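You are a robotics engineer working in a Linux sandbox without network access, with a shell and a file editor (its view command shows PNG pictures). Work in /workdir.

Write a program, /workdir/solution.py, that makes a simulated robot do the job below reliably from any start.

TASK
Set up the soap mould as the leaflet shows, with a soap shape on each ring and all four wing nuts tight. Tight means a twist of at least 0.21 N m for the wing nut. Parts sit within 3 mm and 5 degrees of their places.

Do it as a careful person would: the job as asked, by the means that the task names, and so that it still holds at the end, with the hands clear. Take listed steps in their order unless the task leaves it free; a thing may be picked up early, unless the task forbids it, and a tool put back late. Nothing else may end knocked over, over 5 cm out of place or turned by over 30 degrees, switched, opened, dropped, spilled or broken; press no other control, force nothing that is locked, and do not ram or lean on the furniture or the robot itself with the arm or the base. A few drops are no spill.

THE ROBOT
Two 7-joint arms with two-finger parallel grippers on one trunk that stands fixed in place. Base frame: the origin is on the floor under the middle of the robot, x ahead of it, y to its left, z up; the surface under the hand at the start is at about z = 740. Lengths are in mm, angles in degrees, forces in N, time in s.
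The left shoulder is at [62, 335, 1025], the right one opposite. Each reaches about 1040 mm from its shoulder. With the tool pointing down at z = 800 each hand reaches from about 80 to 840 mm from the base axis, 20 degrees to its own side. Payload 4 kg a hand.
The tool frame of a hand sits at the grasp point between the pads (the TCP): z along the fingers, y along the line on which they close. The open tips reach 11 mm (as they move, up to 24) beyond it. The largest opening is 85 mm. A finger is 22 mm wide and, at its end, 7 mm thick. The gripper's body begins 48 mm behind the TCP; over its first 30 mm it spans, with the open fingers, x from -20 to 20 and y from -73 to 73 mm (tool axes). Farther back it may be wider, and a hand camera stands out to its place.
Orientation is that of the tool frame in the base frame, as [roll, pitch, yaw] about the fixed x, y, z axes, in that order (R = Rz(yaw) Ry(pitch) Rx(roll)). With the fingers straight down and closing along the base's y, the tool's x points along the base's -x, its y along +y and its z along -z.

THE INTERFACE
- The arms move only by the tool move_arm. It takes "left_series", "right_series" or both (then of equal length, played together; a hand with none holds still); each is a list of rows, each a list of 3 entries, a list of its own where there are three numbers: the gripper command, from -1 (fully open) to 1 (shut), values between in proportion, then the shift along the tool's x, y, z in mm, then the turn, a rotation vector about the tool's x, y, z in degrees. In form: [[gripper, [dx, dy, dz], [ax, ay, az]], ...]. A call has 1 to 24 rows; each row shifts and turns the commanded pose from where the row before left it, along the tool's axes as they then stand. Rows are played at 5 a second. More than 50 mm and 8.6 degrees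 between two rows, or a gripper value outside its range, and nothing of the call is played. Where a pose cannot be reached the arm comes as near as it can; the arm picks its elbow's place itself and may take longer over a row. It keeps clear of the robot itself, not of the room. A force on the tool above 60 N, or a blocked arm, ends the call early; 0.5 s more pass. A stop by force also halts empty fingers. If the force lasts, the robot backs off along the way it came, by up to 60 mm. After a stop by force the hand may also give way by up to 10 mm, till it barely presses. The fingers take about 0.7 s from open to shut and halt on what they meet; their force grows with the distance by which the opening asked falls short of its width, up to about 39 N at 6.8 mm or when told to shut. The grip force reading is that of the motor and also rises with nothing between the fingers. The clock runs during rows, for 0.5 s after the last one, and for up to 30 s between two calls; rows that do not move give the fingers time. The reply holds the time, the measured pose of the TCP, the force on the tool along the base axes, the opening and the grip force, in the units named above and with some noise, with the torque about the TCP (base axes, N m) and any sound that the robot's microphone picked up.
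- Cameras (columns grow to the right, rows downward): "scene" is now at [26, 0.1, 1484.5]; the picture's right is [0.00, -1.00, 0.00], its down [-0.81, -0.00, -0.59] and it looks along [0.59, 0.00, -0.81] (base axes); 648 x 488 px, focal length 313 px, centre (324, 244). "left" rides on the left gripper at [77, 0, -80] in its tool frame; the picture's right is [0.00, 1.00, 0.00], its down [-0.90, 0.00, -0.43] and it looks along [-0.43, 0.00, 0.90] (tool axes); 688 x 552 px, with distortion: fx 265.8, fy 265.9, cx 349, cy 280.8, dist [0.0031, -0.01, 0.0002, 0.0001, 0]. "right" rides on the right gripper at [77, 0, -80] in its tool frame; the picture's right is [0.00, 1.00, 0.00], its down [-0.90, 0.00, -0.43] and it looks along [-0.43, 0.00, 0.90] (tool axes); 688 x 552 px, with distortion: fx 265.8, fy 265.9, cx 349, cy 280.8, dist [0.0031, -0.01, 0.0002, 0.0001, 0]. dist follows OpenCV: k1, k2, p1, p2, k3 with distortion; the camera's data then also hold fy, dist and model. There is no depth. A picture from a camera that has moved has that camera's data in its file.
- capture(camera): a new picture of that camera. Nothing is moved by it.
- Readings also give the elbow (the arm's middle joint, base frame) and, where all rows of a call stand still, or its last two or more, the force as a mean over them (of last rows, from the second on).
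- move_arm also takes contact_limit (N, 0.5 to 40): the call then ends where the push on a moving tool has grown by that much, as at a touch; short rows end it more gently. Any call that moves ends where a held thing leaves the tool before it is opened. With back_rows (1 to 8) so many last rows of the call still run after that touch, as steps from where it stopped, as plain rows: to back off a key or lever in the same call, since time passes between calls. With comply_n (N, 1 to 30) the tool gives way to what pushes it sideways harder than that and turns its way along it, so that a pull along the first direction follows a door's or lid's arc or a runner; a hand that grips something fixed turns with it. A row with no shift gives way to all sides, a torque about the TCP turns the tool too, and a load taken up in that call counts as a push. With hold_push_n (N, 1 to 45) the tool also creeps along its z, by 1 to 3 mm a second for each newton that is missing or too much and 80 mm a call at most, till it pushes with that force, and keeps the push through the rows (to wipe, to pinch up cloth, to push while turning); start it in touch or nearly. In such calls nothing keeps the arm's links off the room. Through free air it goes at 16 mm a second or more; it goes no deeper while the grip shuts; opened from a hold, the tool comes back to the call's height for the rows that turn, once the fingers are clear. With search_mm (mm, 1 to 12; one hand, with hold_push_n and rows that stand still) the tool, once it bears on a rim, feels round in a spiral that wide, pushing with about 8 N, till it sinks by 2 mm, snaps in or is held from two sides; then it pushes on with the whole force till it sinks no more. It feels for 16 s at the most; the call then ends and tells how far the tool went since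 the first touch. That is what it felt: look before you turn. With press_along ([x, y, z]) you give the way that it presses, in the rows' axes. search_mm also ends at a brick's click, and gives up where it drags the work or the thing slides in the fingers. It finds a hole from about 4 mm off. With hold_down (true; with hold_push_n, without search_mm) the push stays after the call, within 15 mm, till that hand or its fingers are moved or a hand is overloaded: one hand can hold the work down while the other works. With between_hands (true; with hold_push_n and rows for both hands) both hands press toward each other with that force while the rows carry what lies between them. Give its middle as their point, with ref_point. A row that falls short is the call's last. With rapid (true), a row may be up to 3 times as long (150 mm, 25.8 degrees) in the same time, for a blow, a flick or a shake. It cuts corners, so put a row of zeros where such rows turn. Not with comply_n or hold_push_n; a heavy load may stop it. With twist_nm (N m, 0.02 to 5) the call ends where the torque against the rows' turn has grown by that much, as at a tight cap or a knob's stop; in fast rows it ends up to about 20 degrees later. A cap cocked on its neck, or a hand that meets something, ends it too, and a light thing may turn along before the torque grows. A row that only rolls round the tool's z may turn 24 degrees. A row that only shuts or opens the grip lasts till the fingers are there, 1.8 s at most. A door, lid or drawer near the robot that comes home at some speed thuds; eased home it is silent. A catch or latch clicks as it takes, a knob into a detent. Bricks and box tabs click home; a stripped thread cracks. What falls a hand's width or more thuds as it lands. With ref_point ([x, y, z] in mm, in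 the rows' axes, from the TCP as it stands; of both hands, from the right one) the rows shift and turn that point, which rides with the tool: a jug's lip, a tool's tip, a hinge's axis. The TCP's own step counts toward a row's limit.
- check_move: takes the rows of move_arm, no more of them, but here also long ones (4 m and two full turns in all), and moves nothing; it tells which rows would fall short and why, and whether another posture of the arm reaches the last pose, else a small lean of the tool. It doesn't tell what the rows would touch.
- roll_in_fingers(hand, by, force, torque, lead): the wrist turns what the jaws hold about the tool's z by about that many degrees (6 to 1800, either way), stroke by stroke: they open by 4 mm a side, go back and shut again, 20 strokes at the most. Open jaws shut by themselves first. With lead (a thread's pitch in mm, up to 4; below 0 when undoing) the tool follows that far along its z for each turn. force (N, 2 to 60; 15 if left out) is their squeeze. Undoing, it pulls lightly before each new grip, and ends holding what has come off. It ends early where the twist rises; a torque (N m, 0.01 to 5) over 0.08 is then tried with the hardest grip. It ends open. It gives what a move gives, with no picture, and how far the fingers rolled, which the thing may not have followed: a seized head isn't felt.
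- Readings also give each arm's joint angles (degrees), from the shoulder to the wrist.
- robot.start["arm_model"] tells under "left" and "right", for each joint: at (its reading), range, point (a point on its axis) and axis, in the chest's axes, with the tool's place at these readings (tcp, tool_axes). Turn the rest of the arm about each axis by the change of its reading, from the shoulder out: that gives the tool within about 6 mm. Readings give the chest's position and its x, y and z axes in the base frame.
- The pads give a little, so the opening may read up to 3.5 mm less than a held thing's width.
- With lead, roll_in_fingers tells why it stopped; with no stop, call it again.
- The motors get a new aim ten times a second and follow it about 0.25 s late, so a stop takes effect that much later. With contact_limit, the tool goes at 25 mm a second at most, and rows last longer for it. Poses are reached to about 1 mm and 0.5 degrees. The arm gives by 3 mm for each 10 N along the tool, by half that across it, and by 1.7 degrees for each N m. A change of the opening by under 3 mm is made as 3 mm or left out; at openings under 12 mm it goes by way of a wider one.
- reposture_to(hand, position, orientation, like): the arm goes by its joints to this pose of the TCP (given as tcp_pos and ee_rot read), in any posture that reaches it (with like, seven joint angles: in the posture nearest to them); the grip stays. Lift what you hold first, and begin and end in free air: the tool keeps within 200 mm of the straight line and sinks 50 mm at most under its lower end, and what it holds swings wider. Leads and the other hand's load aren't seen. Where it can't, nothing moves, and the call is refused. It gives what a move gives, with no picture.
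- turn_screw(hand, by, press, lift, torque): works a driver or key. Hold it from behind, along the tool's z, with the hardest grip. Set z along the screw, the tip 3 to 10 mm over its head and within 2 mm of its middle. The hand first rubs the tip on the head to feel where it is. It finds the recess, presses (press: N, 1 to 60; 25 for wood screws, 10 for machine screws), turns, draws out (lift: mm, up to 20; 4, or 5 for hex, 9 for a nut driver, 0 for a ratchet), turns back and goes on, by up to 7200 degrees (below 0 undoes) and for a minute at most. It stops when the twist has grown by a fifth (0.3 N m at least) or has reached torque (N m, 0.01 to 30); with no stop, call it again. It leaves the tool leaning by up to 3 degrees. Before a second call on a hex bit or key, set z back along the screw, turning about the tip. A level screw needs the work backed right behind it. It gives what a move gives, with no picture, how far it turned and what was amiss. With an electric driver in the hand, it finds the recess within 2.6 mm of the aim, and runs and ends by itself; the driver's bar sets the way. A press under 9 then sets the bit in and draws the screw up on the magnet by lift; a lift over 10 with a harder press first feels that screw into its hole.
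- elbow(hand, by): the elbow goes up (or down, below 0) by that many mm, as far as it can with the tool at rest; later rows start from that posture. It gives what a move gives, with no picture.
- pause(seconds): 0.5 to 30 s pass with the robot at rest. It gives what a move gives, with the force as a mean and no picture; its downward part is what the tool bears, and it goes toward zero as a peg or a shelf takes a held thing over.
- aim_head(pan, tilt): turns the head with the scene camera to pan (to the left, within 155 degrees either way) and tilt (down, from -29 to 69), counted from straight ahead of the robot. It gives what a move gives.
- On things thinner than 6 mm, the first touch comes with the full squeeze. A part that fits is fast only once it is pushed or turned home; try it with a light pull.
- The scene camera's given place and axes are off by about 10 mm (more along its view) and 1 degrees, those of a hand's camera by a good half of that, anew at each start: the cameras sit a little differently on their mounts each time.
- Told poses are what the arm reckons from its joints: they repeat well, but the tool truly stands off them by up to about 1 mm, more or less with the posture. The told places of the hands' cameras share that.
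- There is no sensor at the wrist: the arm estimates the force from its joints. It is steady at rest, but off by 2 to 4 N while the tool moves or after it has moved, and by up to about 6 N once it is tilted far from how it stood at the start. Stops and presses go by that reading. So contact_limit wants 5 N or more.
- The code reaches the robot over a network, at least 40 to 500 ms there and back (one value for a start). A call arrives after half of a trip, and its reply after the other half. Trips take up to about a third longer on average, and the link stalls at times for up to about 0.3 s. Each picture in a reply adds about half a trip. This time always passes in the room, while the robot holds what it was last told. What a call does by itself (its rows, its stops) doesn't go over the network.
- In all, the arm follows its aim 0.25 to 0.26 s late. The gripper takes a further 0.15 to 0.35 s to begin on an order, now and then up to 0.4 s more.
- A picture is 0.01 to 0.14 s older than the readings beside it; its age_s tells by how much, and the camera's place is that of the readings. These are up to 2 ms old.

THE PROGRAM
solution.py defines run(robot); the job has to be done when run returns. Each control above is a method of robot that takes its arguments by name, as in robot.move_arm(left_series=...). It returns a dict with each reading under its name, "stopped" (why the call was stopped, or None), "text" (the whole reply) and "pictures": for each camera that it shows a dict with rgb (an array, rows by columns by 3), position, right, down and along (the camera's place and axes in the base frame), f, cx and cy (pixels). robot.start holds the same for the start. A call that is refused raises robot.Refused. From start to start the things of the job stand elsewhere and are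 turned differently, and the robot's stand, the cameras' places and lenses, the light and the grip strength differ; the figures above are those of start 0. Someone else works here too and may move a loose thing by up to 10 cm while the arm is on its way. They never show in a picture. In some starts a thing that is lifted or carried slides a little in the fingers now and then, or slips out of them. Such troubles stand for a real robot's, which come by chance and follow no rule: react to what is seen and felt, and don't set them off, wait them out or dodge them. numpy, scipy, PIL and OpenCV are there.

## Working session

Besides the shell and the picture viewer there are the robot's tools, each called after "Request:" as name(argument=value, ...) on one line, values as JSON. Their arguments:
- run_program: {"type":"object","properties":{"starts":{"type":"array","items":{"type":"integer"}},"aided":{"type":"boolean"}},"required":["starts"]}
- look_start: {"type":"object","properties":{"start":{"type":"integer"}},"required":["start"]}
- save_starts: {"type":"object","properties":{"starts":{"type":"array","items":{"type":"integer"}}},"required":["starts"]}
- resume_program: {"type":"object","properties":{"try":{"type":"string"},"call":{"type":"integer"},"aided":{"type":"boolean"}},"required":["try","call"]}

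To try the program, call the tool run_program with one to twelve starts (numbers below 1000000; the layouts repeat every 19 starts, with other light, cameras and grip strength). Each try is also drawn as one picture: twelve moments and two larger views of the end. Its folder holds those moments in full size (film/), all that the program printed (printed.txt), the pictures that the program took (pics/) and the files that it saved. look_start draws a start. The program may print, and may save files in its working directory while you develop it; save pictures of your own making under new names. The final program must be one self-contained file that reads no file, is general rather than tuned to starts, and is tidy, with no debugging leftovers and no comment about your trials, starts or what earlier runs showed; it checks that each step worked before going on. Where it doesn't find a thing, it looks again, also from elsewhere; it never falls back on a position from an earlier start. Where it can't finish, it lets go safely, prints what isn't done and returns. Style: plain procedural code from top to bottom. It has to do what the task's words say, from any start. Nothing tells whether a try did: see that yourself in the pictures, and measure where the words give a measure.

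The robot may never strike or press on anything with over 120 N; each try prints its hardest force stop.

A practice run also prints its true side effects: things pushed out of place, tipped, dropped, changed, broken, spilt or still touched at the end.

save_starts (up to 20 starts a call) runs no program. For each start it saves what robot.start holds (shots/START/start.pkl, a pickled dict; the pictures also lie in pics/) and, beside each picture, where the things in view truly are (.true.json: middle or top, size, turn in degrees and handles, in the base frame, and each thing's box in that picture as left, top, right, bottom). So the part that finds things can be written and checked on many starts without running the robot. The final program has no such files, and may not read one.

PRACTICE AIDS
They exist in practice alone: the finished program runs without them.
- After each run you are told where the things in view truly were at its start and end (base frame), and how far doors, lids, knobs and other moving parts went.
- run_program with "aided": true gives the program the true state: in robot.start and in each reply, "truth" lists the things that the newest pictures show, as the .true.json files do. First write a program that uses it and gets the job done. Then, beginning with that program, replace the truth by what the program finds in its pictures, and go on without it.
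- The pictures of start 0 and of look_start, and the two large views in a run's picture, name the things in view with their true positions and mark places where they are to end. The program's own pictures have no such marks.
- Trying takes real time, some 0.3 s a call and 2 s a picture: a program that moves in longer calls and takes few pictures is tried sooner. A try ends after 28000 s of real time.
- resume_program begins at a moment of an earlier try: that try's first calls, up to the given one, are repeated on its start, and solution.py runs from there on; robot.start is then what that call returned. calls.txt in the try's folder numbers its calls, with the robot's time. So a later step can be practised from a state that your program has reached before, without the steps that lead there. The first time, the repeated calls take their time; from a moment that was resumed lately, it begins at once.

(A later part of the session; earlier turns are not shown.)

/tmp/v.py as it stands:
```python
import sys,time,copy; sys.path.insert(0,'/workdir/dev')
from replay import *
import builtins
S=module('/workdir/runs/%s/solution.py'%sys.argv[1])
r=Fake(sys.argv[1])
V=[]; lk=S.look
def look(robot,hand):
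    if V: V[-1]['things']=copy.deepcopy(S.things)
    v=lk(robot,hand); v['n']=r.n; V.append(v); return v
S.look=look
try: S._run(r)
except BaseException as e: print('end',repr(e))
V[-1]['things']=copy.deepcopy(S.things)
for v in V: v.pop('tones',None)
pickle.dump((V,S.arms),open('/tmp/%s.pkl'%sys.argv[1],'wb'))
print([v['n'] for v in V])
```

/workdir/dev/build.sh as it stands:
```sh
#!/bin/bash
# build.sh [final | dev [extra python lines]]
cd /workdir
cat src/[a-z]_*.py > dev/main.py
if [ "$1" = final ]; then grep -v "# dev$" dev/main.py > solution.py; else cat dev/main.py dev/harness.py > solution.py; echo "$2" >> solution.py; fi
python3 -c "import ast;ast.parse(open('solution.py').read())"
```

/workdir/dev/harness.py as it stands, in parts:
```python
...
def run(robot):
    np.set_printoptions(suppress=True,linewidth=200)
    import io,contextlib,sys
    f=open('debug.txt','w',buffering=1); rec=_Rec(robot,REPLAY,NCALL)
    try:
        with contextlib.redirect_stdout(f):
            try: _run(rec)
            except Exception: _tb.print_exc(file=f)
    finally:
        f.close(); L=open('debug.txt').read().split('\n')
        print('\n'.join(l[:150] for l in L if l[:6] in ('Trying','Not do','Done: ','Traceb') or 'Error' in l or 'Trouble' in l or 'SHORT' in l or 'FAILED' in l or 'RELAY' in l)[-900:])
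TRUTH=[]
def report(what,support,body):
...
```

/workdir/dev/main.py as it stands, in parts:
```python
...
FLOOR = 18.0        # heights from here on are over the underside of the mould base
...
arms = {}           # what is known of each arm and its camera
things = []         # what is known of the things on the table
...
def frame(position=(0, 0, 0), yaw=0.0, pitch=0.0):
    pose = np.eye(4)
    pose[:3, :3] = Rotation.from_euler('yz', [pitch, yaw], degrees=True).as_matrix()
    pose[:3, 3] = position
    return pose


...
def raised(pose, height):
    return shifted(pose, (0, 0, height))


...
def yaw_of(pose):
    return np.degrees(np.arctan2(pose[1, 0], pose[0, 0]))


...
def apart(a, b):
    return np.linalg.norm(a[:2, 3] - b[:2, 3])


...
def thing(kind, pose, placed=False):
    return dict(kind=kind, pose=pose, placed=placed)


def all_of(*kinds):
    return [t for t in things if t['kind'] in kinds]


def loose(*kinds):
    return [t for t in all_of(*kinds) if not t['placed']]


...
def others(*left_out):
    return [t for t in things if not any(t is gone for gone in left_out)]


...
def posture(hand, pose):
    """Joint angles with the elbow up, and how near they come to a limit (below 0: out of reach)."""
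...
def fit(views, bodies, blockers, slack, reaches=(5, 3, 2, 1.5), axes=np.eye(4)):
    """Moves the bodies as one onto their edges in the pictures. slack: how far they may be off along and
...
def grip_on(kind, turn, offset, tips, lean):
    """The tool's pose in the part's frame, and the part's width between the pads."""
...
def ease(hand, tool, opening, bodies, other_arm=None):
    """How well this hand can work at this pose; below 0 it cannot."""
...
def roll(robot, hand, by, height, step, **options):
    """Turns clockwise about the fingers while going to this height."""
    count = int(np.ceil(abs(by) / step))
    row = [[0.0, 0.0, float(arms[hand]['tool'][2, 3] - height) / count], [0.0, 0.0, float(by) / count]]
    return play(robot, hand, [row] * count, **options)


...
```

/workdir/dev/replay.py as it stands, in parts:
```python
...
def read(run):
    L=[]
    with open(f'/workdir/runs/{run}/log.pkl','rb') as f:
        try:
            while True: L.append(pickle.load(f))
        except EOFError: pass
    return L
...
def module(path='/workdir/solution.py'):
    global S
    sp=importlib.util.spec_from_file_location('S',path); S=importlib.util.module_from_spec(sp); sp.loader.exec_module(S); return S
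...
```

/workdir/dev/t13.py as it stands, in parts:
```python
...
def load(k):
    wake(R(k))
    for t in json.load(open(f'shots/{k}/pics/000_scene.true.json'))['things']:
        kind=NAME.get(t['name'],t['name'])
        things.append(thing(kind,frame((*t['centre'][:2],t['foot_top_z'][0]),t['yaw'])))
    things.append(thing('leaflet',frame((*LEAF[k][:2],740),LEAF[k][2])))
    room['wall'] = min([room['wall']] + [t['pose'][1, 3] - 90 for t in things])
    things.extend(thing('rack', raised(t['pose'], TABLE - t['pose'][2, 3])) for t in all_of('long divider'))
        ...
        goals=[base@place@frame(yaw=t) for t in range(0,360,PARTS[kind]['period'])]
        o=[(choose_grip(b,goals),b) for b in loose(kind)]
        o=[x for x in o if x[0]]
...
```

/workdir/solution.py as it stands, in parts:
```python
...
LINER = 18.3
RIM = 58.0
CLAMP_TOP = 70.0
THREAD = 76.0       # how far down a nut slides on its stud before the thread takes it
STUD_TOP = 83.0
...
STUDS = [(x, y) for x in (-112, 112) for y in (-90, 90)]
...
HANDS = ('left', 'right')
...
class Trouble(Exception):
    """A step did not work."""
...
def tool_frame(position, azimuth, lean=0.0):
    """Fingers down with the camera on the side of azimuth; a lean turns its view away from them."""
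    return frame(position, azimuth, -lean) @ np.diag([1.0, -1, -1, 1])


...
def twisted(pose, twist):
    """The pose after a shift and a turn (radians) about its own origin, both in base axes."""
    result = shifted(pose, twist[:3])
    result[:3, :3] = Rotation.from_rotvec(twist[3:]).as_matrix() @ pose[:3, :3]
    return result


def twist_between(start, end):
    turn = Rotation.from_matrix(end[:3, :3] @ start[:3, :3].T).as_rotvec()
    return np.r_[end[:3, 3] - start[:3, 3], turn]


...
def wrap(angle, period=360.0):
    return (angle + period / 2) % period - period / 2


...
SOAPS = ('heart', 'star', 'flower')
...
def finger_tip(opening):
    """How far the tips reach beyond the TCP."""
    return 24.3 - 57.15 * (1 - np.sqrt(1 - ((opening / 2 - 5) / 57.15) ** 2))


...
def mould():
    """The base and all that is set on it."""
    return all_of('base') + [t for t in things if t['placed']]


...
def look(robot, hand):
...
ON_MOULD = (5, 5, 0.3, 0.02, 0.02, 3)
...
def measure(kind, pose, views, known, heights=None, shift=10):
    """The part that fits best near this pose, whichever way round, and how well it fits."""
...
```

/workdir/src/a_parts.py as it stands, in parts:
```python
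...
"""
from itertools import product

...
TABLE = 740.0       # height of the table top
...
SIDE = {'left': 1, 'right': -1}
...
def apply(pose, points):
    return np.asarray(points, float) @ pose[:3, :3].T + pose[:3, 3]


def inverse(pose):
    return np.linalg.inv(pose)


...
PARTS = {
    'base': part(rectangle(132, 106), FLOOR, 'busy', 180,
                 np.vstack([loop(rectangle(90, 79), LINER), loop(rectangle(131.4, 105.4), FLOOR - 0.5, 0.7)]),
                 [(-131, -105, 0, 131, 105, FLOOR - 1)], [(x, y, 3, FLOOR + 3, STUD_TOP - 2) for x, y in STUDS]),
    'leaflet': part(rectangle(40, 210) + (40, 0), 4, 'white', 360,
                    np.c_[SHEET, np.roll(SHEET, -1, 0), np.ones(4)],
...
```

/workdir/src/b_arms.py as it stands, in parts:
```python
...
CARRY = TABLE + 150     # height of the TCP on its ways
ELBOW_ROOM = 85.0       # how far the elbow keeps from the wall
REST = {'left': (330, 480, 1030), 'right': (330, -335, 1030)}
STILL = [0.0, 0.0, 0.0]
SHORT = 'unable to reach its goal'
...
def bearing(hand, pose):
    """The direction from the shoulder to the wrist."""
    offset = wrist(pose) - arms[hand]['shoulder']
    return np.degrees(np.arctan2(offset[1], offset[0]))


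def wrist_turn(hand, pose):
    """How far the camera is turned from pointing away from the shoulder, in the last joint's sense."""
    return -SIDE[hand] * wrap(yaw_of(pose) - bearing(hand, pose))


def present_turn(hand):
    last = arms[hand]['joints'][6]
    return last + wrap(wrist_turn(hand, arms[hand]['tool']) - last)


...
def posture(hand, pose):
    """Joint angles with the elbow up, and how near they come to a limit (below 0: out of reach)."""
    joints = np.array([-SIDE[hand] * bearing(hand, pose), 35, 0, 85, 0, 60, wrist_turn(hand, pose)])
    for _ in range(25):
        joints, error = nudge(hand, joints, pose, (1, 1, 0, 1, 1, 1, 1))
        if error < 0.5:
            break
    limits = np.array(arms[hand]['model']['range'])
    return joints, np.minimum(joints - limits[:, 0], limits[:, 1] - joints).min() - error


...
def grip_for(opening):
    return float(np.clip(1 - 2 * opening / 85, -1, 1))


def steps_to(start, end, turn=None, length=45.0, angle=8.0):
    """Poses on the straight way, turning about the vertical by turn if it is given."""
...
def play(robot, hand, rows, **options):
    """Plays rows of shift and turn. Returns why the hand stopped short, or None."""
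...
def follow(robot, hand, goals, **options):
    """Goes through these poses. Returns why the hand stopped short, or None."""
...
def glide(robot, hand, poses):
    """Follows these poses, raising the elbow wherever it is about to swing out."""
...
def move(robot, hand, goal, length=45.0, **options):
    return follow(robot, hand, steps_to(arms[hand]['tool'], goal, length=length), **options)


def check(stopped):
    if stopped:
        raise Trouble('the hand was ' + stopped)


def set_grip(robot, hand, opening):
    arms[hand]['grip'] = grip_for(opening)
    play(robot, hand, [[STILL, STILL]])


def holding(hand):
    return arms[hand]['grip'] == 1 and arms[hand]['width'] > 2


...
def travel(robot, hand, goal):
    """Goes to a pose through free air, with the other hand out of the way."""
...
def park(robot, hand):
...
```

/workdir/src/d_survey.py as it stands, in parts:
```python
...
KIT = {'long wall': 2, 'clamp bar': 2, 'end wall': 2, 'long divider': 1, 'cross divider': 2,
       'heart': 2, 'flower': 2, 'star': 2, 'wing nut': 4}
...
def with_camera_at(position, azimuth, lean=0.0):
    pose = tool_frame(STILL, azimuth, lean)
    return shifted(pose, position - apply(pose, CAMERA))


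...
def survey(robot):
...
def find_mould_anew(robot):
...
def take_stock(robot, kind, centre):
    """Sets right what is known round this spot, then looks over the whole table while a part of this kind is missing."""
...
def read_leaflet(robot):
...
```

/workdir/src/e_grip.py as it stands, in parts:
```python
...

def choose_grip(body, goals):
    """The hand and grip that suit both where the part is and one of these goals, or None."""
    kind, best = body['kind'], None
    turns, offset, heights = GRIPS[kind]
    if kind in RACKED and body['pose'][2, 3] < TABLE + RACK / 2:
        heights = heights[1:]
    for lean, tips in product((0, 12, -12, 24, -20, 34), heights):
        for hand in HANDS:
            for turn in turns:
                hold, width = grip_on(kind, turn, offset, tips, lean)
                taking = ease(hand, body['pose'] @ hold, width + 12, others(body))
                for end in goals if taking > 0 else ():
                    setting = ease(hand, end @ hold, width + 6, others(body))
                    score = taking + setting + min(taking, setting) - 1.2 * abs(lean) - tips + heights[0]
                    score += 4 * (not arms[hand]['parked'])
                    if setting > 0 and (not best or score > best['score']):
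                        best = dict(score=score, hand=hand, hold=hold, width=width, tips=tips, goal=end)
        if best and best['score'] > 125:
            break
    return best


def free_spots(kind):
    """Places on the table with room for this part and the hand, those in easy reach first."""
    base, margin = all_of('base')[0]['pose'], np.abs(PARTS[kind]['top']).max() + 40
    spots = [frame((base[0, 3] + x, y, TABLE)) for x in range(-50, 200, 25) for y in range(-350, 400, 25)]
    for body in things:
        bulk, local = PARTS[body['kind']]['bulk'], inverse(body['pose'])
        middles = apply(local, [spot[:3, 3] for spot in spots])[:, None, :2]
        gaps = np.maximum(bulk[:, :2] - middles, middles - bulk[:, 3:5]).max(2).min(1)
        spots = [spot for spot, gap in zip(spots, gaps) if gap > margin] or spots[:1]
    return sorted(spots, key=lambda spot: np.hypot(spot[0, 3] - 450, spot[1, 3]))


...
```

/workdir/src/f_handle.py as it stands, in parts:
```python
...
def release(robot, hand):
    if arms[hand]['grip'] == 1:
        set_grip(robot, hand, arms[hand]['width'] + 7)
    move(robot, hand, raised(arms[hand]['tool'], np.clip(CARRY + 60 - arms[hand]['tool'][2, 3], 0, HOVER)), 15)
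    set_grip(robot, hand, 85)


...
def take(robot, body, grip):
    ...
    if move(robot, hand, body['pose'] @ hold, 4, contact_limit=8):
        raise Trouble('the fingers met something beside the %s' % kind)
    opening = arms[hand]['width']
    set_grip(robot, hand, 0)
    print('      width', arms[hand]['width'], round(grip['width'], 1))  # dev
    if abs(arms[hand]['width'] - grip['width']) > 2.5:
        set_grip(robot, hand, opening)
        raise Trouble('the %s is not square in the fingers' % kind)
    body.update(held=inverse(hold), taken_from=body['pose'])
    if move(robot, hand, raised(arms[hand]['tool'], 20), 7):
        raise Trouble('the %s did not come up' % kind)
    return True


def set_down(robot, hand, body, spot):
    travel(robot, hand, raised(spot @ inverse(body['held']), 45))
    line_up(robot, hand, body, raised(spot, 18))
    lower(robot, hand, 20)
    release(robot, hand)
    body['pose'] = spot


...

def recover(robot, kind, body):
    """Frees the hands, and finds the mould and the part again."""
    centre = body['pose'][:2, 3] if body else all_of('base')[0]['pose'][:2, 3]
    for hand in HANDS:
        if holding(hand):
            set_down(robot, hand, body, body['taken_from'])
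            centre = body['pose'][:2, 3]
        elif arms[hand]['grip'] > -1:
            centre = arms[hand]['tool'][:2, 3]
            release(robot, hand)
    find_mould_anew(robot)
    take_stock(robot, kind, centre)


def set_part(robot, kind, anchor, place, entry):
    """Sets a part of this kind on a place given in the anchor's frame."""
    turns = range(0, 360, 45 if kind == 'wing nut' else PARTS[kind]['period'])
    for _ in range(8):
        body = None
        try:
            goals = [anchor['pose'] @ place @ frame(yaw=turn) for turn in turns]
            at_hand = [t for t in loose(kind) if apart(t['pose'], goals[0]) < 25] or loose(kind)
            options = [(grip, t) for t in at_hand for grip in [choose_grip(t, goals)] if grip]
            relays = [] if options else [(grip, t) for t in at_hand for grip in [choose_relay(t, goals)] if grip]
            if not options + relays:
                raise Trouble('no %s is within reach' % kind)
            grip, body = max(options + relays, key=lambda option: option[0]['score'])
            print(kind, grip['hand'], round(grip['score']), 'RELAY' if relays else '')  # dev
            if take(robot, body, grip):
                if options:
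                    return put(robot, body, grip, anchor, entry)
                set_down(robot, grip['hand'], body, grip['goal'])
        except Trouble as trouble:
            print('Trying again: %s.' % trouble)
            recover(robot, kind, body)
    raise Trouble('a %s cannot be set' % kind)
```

```bash
cd /workdir; cat > /tmp/t5.py <<'E'
import sys; sys.path.insert(0,'/workdir/dev')
from t13 import *
np.set_printoptions(suppress=True,precision=0,linewidth=200)
load(5); base=all_of('base')[0]['pose']
print(base[:3,3],yaw_of(base))
for b in loose('long wall'):
    print(b['pose'][:3,3],yaw_of(b['pose']))
    for lean in (0,12,-12,24,-20,34,45,-34):
        for turn in (0,180):
            hold,w=grip_on('long wall',turn,10,12,lean)
            t=b['pose']@hold
            j,m=posture('left',t); j2,m2=posture('left',raised(t,120))
            print(lean,turn,j,round(m),j2,round(m2),round(ease('left',t,w+12,others(b)),1),[round(ease('left',base@frame((0,y,FLOOR),a)@hold,w+6,others(b)),1) for y,a in ((-90,0),(90,180))])
E
python3 /tmp/t5.py
```

```text
[390.  58. 740.] -2.0
[230. 379. 740.] -88.0
0 0 [-13.  27.   0. 156.  -0.  -3. 101.] -11 [-13.  -4.   0. 143.  -0.  41. 101.] 2 -15.4 [51.0, np.float64(48.8)]
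0 180 [-20.  27.   0. 155.  -0.  -2. -72.] -10 [-20.  -3.   0. 143.  -0.  40. -72.] 2 -14.5 [51.0, 51.0]
12 0 [-33.  28.   0. 152. -61.  12. 181.] -7 [-33.   0.   0. 141. -14.  46. 131.] 4 -11.3 [51.0, np.float64(40.0)]
12 180 [   2.   29.    0.  157.  111.   13. -206.] -31 [   2.   -4.    0.  144.   18.   41. -108.] 1 -34.6 [51.0, np.float64(44.2)]
-12 0 [  9.  29.   0. 156. 102.  12. -24.] -11 [  9.  -3.   0. 144.  18.  43.  66.] 1 -15.2 [51.0, np.float64(41.0)]
-12 180 [-37.  28.   0. 150. -49.  13.  -6.] -5 [-37.   2.   0. 140. -13.  47. -45.] 5 -9.1 [51.0, 51.0]
24 0 [-46.  34.   0. 146. -45.  25. 179.] -4 [-46.   8.   0. 138. -21.  53. 150.] 7 -7.5 [51.0, np.float64(36.2)]
24 180 [  22.   34.    0.  155.   87.   22. -203.] -28 [  22.    2.    0.  145.   30.   47. -138.] 0 -31.7 [51.0, np.float64(34.1)]
-20 0 [ 22.  32.   0. 154.  84.  18. -18.] -9 [ 22.   1.   0. 144.  25.  47.  47.] 1 -13.3 [np.float64(44.7), np.float64(28.1)]
-20 180 [-46.  32.   0. 146. -41.  22.  -6.] -1 [-46.   7.   0. 137. -18.  52. -33.] 8 -4.5 [np.float64(44.7), np.float64(44.7)]
34 0 [-53.  40.   0. 139. -38.  35. 179.] -4 [-53.  16.   0. 134. -24.  60. 159.] 11 -8.0 [51.0, np.float64(34.5)]
34 180 [  34.   41.    0.  150.   70.   29. -199.] -25 [  34.   11.    0.  144.   35.   53. -154.] 1 -28.6 [np.float64(46.9), np.float64(-9.9)]
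45 0 [-59.  47.   0. 132. -33.  45. 180.] -5 [-59.  26.   0. 130. -25.  66. 166.] 9 -8.8 [np.float64(40.7), np.float64(33.6)]
45 180 [  43.   49.    0.  144.   57.   37. -196.] -21 [  43.   21.    0.  142.   36.   58. -166.] 3 -24.7 [np.float64(35.0), np.float64(-26.4)]
-34 0 [ 38.  40.   0. 148.  61.  29. -13.] -3 [ 38.  12.   0. 142.  32.  54.  25.] 3 -7.3 [np.float64(-1.9), np.float64(-6.7)]
-34 180 [-56.  40.   0. 137. -33.  37.  -4.] 8 [-56.  18.   0. 132. -22.  61. -20.] 13 35.4 [np.float64(-1.9), np.float64(-1.9)]
[292. 418. 740.] 84.0
0 0 [-23.  28.   0. 142.   0.  10. -61.] 3 [-23.   6.   0. 133.  -0.  41. -61.] 12 -1.0 [51.0, np.float64(48.8)]
0 180 [-19.  28.   0. 144.   0.   9. 115.] 1 [-19.   5.   0. 134.  -0.  41. 115.] 11 -2.6 [51.0, 51.0]
12 0 [  -8.   29.    0.  146.   81.   12. -156.] -2 [ -8.   4.   0. 137.  19.  38. -91.] 8 -5.6 [51.0, np.float64(40.0)]
12 180 [-32.  30.   0. 138. -27.  22. 153.] 7 [-32.  10.   0. 129. -13.  49. 137.] 16 34.4 [51.0, np.float64(44.2)]
-12 0 [-35.  31.   0. 135. -23.  23. -27.] 9 [-35.  11.   0. 127. -12.  50. -41.] 18 36.3 [51.0, np.float64(41.0)]
-12 180 [ -3.  29.   0. 147.  79.  12.  20.] -2 [ -3.   4.   0. 137.  19.  39.  84.] 8 -6.3 [51.0, 51.0]
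24 0 [   8.   34.    0.  148.   92.   24. -185.] -10 [   8.    6.    0.  140.   38.   41. -123.] 5 -13.7 [51.0, np.float64(36.2)]
24 180 [-41.  36.   0. 130. -29.  35. 163.] 11 [-41.  17.   0. 124. -19.  58. 150.] 21 38.5 [51.0, np.float64(34.1)]
-20 0 [-41.  34.   0. 130. -26.  33. -20.] 15 [-41.  16.   0. 124. -16.  56. -32.] 21 41.6 [np.float64(44.7), np.float64(28.1)]
-20 180 [  8.  31.   0. 148.  87.  20.   1.] -3 [  8.   5.   0. 139.  31.  41.  63.] 6 -7.1 [np.float64(44.7), np.float64(44.7)]
34 0 [  20.   40.    0.  148.   87.   33. -194.] -19 [  20.   12.    0.  141.   48.   47. -144.] 4 -22.9 [51.0, np.float64(34.5)]
34 180 [-46.  42.   0. 124. -29.  46. 168.] 7 [-46.  24.   0. 120. -22.  66. 157.] 18 34.3 [np.float64(46.9), np.float64(-9.9)]
45 0 [  31.   49.    0.  144.   78.   41. -198.] -23 [  31.   21.    0.  142.   52.   54. -161.] 3 -27.2 [np.float64(40.7), np.float64(33.6)]
45 180 [-50.  49.   0. 116. -28.  57. 171.] 4 [-50.  32.   0. 115. -24.  74. 162.] 13 19.5 [np.float64(35.0), np.float64(-26.4)]
-34 0 [-48.  42.   0. 121. -26.  48. -13.] 24 [-48.  26.   0. 117. -21.  68. -23.] 28 51.0 [np.float64(-1.9), np.float64(-6.7)]
-34 180 [ 25.  40.   0. 146.  80.  32. -11.] -1 [ 25.  13.   0. 140.  44.  49.  35.] 5 -5.4 [np.float64(-1.9), np.float64(-1.9)]
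```

```bash
cd /workdir; python3 - <<'E'
def sub(f,a,b,n=1):
    s=open(f).read(); assert s.count(a)>=1,(f,a); assert n==0 or s.count(a)==n,(f,a,s.count(a)); open(f,'w').write(s.replace(a,b))
B='src/b_arms.py';E='src/e_grip.py'
sub(B,"""    joints = np.array([-SIDE[hand] * bearing(hand, pose), 35, 0, 85, 0, 60, wrist_turn(hand, pose)])
""","""    turn = wrist_turn(hand, pose)
    joints = np.array([-SIDE[hand] * bearing(hand, pose), 35, ELBOW_SHARE[hand] * turn, 85, 0, 60, turn])
""")
sub(B,"ELBOW_ROOM = 85.0       # how far the elbow keeps from the wall\n","ELBOW_ROOM = 85.0       # how far the elbow keeps from the wall\nELBOW_SHARE = {'left': -0.15, 'right': 0.0}     # how much of the hand's turn the elbow may take\n")
s=open(E).read()
a=s.index('def free_spots');
s=s[:a]+'''def free_spots(body):
    """Poses on the table, among the other things, with room for this part; those in easy reach first."""
    top, places = PARTS[body['kind']]['top'], np.array([t['pose'][:2, 3] for t in things])
    outline = np.linspace(top, np.roll(top, -1, 0), 8).reshape(-1, 2)
    spots = [frame((x, y, TABLE), yaw) for x in range(300, 700, 40) for y in range(-360, 440, 40)
             for yaw in range(0, 360, 45)]
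    points = np.array([apply(spot, np.c_[outline, np.zeros(len(outline))]) for spot in spots])
    free = ((points[..., :2] > places.min(0)) & (points[..., :2] < places.max(0))).all((1, 2))
    for other in others(body):
        local, bulk = apply(inverse(other['pose']), points)[..., None, :2], PARTS[other['kind']]['bulk']
        free &= np.maximum(bulk[:, :2] - local, local - bulk[:, 3:5]).max(3).min((1, 2)) > 35
    return sorted(compress(spots, free), key=lambda spot: np.hypot(spot[0, 3] - 450, spot[1, 3]))


def choose_relay(body, goals):
    """A grip that takes the part to a free spot from which it can get to its goal, or None."""
    for spot in free_spots(body)[:240:3]:
        grip = choose_grip(body, [spot])
        onward = grip and choose_grip(dict(body, pose=spot), goals, others(body))
        if onward and onward['score'] > 60:
            return grip
'''
s=s.replace("def choose_grip(body, goals):","def choose_grip(body, goals, bodies):").replace("width + 12, others(body))","width + 12, bodies)").replace("width + 6, others(body))","width + 6, bodies)").replace("choose_grip(body, [spot])","choose_grip(body, [spot], others(body))")
open(E,'w').write(s)
sub('src/a_parts.py',"from itertools import product","from itertools import compress, product")
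sub('src/f_handle.py',"choose_grip(t, goals)","choose_grip(t, goals, others(t))")
sub('dev/t13.py',"choose_grip(b,goals)","choose_grip(b,goals,others(b))",0)
E
dev/build.sh dev "VERBOSE=True"; export OMP_NUM_THREADS=1 OPENBLAS_NUM_THREADS=1; (python3 dev/t13.py 0 1 2 3 4 5 6 7 8 9 > /tmp/a.txt 2>&1 &  python3 dev/t13.py 10 11 12 13 14 15 16 17 18 > /tmp/b.txt 2>&1; wait); cat /tmp/a.txt /tmp/b.txt | grep -E "NONE|RELAY|^5|/-?[23]"; cat >> /tmp/t5.py <<'E'
goals=[base@frame((0,90,FLOOR),180)]
t=time.time()
for b in loose('long wall'):
    print(len(free_spots(b))); g=choose_relay(b,goals); print(g and (g['hand'],g['score'],g['goal'][:2,3],yaw_of(g['goal'])),time.time()-t)
E
python3 /tmp/t5.py | tail -4
```

```text
0 -591 loL153/0 loL128/-12 enR151/0 enR149/0 loR153/0 crR148/0 crR136/0 flR147/0 flR112/-12 stR142/0 stR127/-12 heR150/0 RELAYr138 heR150/0 clR104/12 clL131/0 9
4 -440 loL153/0 loL146/0 enR153/0 enR118/-12 loR145/0 crR149/0 crR138/0 flL147/0 flR93/-19 stR132/0 stR134/0 heR150/0 heL107/-20 clL131/0 clL131/0 7
5 -440 loL108/-12 loL74/34 enR146/0 enR139/0 loR132/0 crR129/0 crR126/-12 flR142/0 flR147/0 stR137/0 stR142/0 heR131/0 heL85/-20 clL131/0 clL119/0 6
6 -483 loL133/0 loL104/-12 enR148/0 enR106/-20 loR132/0 crR125/0 crR115/0 flR146/0 flR137/0 stR141/0 stR132/0 heL149/0 heR140/0 clL129/0 clL129/0 6
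7 -497 loL122/0 loL92/34 enR151/0 enR138/0 loR140/0 crR143/0 crR139/0 flL147/0 flR140/0 stR142/0 stR127/0 heR149/0 heR141/0 clL131/0 clL124/0 5
14 -445 loL149/0 loL92/34 enR140/0 enR121/0 loR119/0 crR115/0 crR102/-12 flL147/0 flR147/0 stL139/0 stR136/0 heR149/0 heL143/0 clL131/0 clL118/0 6
18 -593 loL153/0 loL130/12 enR153/0 enR106/34 loR153/0 crR153/0 crR152/0 flR147/0 flR85/-12 stR142/0 stR142/0 heR150/0 RELAYl75 heL150/0 clL108/12 clL117/12 9
0
None 0.39491796493530273
0
None 0.7351293563842773
```

```bash
cd /workdir; python3 /tmp/v.py 023_start13 > /tmp/v.txt 2>&1; tail -2 /tmp/v.txt; cat > /tmp/n.py <<'E'
import sys,time,copy; sys.path.insert(0,'/workdir/dev')
from replay import *
S=module()
V,A=pickle.load(open('/tmp/023_start13.pkl','rb')); S.arms.update(A)
for v in V:
    if v['n']<95: continue
    S.things[:]=copy.deepcopy(v['things'])
    nut=min(S.all_of('wing nut'),key=lambda t:S.apart(t['pose'],v['tool']))
    stud=min(S.all_of('stud'),key=lambda t:S.apart(t['pose'],v['tool']))
    if S.apart(nut['pose'],v['tool'])>10: continue
    nominal=min([S.all_of('base')[0]['pose']@S.frame((x,y,70)) for x,y in S.STUDS],key=lambda p:S.apart(p,v['tool']))
    out=[]
    for ref in (stud['pose'],nominal):
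        res=[]
        for z in (0,2,4,6):
            b=S.thing('wing nut',S.frame(ref[:3,3]+(0,0,z),S.yaw_of(nut['pose'])))
            s=S.fit([v],[b],S.others(nut),(0.5,0.5,2,0,0,5),(3,2,1.5,1.5))
            res.append((round(s,2),(b['pose'][:3,3]-ref[:3,3]).round(1)))
        out.append(max(res,key=lambda r:r[0]))
    print(v['n'],v['hand'],v['tool'][:3,3].round(),out,(stud['pose'][:2,3]-nominal[:2,3]).round(1))
E
python3 /tmp/n.py
```

```text
      tight wing nut 0.88 at [ 401.1 -184.5  819. ] -49.2
[4, 7, 14, 28, 32, 35, 42, 52, 56, 59, 67, 76, 79, 82, 89, 98, 101, 165, 170, 236, 241, 308, 313, 383]
98 left [589.  32. 929.] [(np.float64(0.84), array([-0.5,  0.2,  4.5])), (np.float64(0.81), array([-0.5,  0.6,  5.8]))] [-0.4  0.4]
101 left [369.  -6. 889.] [(np.float64(0.76), array([-0.2, -0.5,  4.9])), (np.float64(0.76), array([-0.1, -0.2,  4.1]))] [0.4 0.6]
165 left [367.  -7. 928.] [(np.float64(0.88), array([-1. , -0.5, -2. ])), (np.float64(0.89), array([-0.5, -0.2, -1.3]))] [0.4 0.6]
170 right [ 620. -143.  889.] [(np.float64(0.83), array([0.7, 0. , 7.1])), (np.float64(0.8), array([ 0.1, -0.1,  4.4]))] [-1.   1.2]
236 right [ 621. -142.  929.] [(np.float64(0.83), array([ 0.7,  0.5, -1.9])), (np.float64(0.84), array([0.4, 1. , 0.7]))] [-1.   1.2]
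241 left [588.  34. 888.] [(np.float64(0.78), array([-0.3, -0.4,  4.5])), (np.float64(0.79), array([-0.7, -0.1,  4.2]))] [-0.4  0.4]
308 left [588.  34. 928.] [(np.float64(0.79), array([0. , 0.3, 1. ])), (np.float64(0.79), array([-0.3,  0.3,  1.9]))] [-0.4  0.4]
313 right [ 401. -184.  888.] [(np.float64(0.81), array([0.4, 0.1, 6.3])), (np.float64(0.82), array([-0.3,  0.2,  4.9]))] [-1.   0.7]
383 right [ 401. -184.  928.] [(np.float64(0.92), array([ 0.1,  0.2, -0.5])), (np.float64(0.89), array([-0.8,  0.3,  0.9]))] [-1.   0.7]
```

```bash
cd /workdir; cat > src/g_nuts.py <<'E'


# ---------------------------------------------------------------- tightening the nuts

TIGHT = 0.5         # N m: over twice what is asked, as the arm reads a twist only roughly
HUB = 14.7          # a nut's width across its hub
WIDE = 44.0         # an opening that clears its wings
PITCH = 1.0


def wound(hand):
    """How far the hand is turned clockwise from having its camera away from the shoulder."""
    return SIDE[hand] * present_turn(hand)


def nut_grip(hand, nut, turn):
    """The tool's pose on the nut's hub, wound this far."""
    spot = (*nut['pose'][:2, 3], TABLE + CLAMP_TOP + 4 + finger_tip(HUB))
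    return tool_frame(spot, bearing(hand, tool_frame(spot, 0)) - turn)


def spun(hand, by, height):
    """The way of a clockwise turn about the fingers that ends at this height."""
    start = arms[hand]['tool']
    return steps_to(start, twisted(start, (0, 0, height - start[2, 3], 0, 0, -np.radians(by))), -by)


def snug(robot, hand):
    """Turns on in small steps while the nut resists. True once it resists with the twist wanted."""
    twists = []
    while wound(hand) < 160 and len(twists) < 18 and (len(twists) < 4 or np.mean(twists[-3:]) > 0.15):
        play(robot, hand, [[STILL, [0.0, 0.0, 4.0]], [STILL, STILL], [STILL, STILL]])
        twists.append(arms[hand]['twist'])
        if len(twists) > 1 and np.mean(twists[-2:]) > TIGHT:
            print('      snug', twists)  # dev
            return True
    print('      not snug', twists)  # dev
    return False


def run_down(robot, hand, nut):
    """Turns the nut between the open fingers by half turns. True once it is tight."""
    height = arms[hand]['tool'][2, 3]
    for _ in range(24):
        set_grip(robot, hand, 0)
        if abs(arms[hand]['width'] - HUB) > 3:
            print('      hub width', arms[hand]['width'])  # dev
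            return False
        start = wound(hand)
        resists = follow(robot, hand, spun(hand, np.clip(80 - start, 30, 180), height - 1.5), twist_nm=0.35)
        nut['sunk'] += PITCH * (wound(hand) - start) / 360
        print('      stroke', _, round(wound(hand)), arms[hand]['twist'], arms[hand]['force'], bool(resists), arms[hand]['joints'][2])  # dev
        if resists and snug(robot, hand):
            return True
        if wound(hand) > 10:
            set_grip(robot, hand, WIDE)
            check(glide(robot, hand, spun(hand, -180, height)))
    return False


def see_nut(robot, hand, nut):
    """Measures the mould and the nut on its stud."""
    travel(robot, hand, raised(nut_grip(hand, nut, -90), 50))
    view = look(robot, hand)
    if fit([view], mould(), [], ON_MOULD) < 0.45:
        raise Trouble('the mould is not where it was')
    height = TABLE + max(THREAD - nut['sunk'], CLAMP_TOP)
    support, seen = measure('wing nut', nut['pose'], [view], others(nut), [height], 2)
    report('on stud', support, seen)  # dev
    if support < 0.5:
        raise Trouble('a wing nut is not to be seen on its stud')
    nut['pose'] = seen['pose']


def tighten(robot, nut):
    around = loose(*KIT) + all_of('leaflet')
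    hand = max(HANDS, key=lambda hand: min(ease(hand, nut_grip(hand, nut, turn), WIDE, around)
                                           for turn in range(-100, 141, 30)))
    nut['sunk'] = 0.0
    for _ in range(4):
        try:
            see_nut(robot, hand, nut)
            grip = nut_grip(hand, nut, wrap(yaw_of(nut_grip(hand, nut, -70)) - yaw_of(nut['pose']), 180) - 70)
            arms[hand]['grip'] = grip_for(WIDE)
            travel(robot, hand, raised(grip, 25))
            check(move(robot, hand, grip, 4, contact_limit=8))
            if not run_down(robot, hand, nut):
                raise Trouble('a wing nut does not get tight')
            if nut['sunk'] < THREAD - CLAMP_TOP - 2:
                raise Trouble('a wing nut binds before it is down')
            set_grip(robot, hand, WIDE)
            release(robot, hand)
            nut['tight'] = True
            return see_nut(robot, hand, nut)
        except Trouble as trouble:
            print('Trying again: %s.' % trouble)
            set_grip(robot, hand, WIDE)
            release(robot, hand)
            find_mould_anew(robot)
    raise Trouble('a wing nut cannot be tightened')
E
cat > src/z_run.py <<'E'


# ---------------------------------------------------------------- the job

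def inspect(robot):
    """Looks the mould over from two sides. What is not in its place counts as loose again."""
    base = all_of('base')[0]
    find_mould_anew(robot)
    hand, views = 'left' if base['pose'][1, 3] > 0 else 'right', []
    for aside in (45, -45):
        travel(robot, hand, with_camera_at(apply(base['pose'], (aside, 30, 250)), 90, 5))
        views.append(look(robot, hand))
    fit(views, mould(), [], ON_MOULD)
    for body in [t for t in all_of(*KIT) if t['placed'] and t['kind'] != 'wing nut']:
        goal = base['pose'] @ body['place']
        seen = thing(body['kind'], goal)
        support = fit(views, [seen], others(body), (2, 2, 0, 0, 0, 2))
        miss = twist_between(goal, seen['pose'])
        print('      inspect', body['kind'], round(support, 2), miss[:2].round(1), np.degrees(miss[5]).round(1))  # dev
        if support < 0.35 or np.hypot(*miss[:2]) > 3 or np.degrees(abs(miss[5])) > 5:
            body['placed'] = False


def set_soaps(robot, plan):
    """Sets a soap on each ring that lacks one, till the mould is seen to be right."""
    base = all_of('base')[0]
    for _ in range(3):
        for kind, place in plan:
            if not any(t['placed'] and apart(t['place'], place) < 5 for t in all_of(kind)):
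                set_part(robot, kind, base, place, 45)
        inspect(robot)
        if not loose(*SOAPS):
            return


def assemble(robot):
    survey(robot)
    plan = read_leaflet(robot)
    base = all_of('base')[0]
    for y, yaw in ((-90, 0), (90, 180)):
        set_part(robot, 'long wall', base, frame((0, y, FLOOR), yaw), STUD_TOP - FLOOR)
    for x, yaw in ((97, 90), (-97, -90)):
        set_part(robot, 'end wall', base, frame((x, 0, FLOOR), yaw), 40)
    set_part(robot, 'long divider', base, frame((0, 0, LINER)), 40)
    for x in (31, -31):
        set_part(robot, 'cross divider', base, frame((x, 0, LINER), 90), 40)
    set_soaps(robot, plan)
    for x in (112, -112):
        set_part(robot, 'clamp bar', base, frame((x, 0, RIM), 90), STUD_TOP - RIM)
    things.extend(thing('stud', base['pose'] @ frame((x, y, CLAMP_TOP)), placed=True) for x, y in STUDS)
    for stud in all_of('stud'):
        set_part(robot, 'wing nut', stud, frame((0, 0, THREAD - CLAMP_TOP)), STUD_TOP - THREAD)
    for nut in all_of('wing nut'):
        tighten(robot, nut)
    set_soaps(robot, plan)


def left_undone():
    unset = {kind: count - sum(t['placed'] for t in all_of(kind)) for kind, count in KIT.items()}
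    slack = KIT['wing nut'] - sum('tight' in nut for nut in all_of('wing nut'))
    return ['%d x %s to set' % (count, kind) for kind, count in unset.items() if count] + (
        ['%d x wing nut to tighten' % slack] if slack else [])


def run(robot):
    for stage in (wake, assemble, free_hands, park_both):
        try:
            stage(robot)
        except (Trouble, robot.Refused) as trouble:
            print('Giving up: %s.' % trouble)
    undone = left_undone()
    print('Not done: %s.' % ', '.join(undone) if undone else 'Done: the mould is set up and its nuts are tight.')
E
python3 - <<'E'
def sub(f,a,b,n=1):
    s=open(f).read(); assert s.count(a)>=1,(f,a); assert n==0 or s.count(a)==n,(f,a,s.count(a)); open(f,'w').write(s.replace(a,b))
B='src/b_arms.py';F='src/f_handle.py';D='src/d_survey.py'
s=open(B).read().rstrip('\n')+'''


def park_both(robot):
    for hand in HANDS:
        park(robot, hand)


'''
open(B,'w').write(s)
s=open(F).read()
a=s.index('def recover(');b=s.index('def set_part')
s=s[:a]+'''def free_hands(robot):
    """Puts back what a hand holds, and draws the hands up."""
    for hand in HANDS:
        if holding(hand):
            body = arms[hand]['load']
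            set_down(robot, hand, body, body['taken_from'])
        elif arms[hand]['grip'] > -1:
            release(robot, hand)


def recover(robot, kind, body):
    """Frees the hands, and finds the mould and the part again."""
    lost = [arms[hand]['tool'] for hand in HANDS if arms[hand]['grip'] == 1 and not holding(hand)]
    free_hands(robot)
    find_mould_anew(robot)
    take_stock(robot, kind, (lost[0] if lost else (body or all_of('base')[0])['pose'])[:2, 3])


'''+s[b:]
s=s.replace("""    body.update(held=inverse(hold), taken_from=body['pose'])
""","""    body.update(held=inverse(hold), taken_from=body['pose'])
    arms[hand]['load'] = body
""")
open(F,'w').write(s)
sub('dev/harness.py',"'Done: ','Traceb')","'Done: ','Traceb','Giving')")
E
dev/build.sh dev "VERBOSE=True"; python3 -m pyflakes solution.py 2>&1 | head
```

```text
python3.13: No module named pyflakes
```

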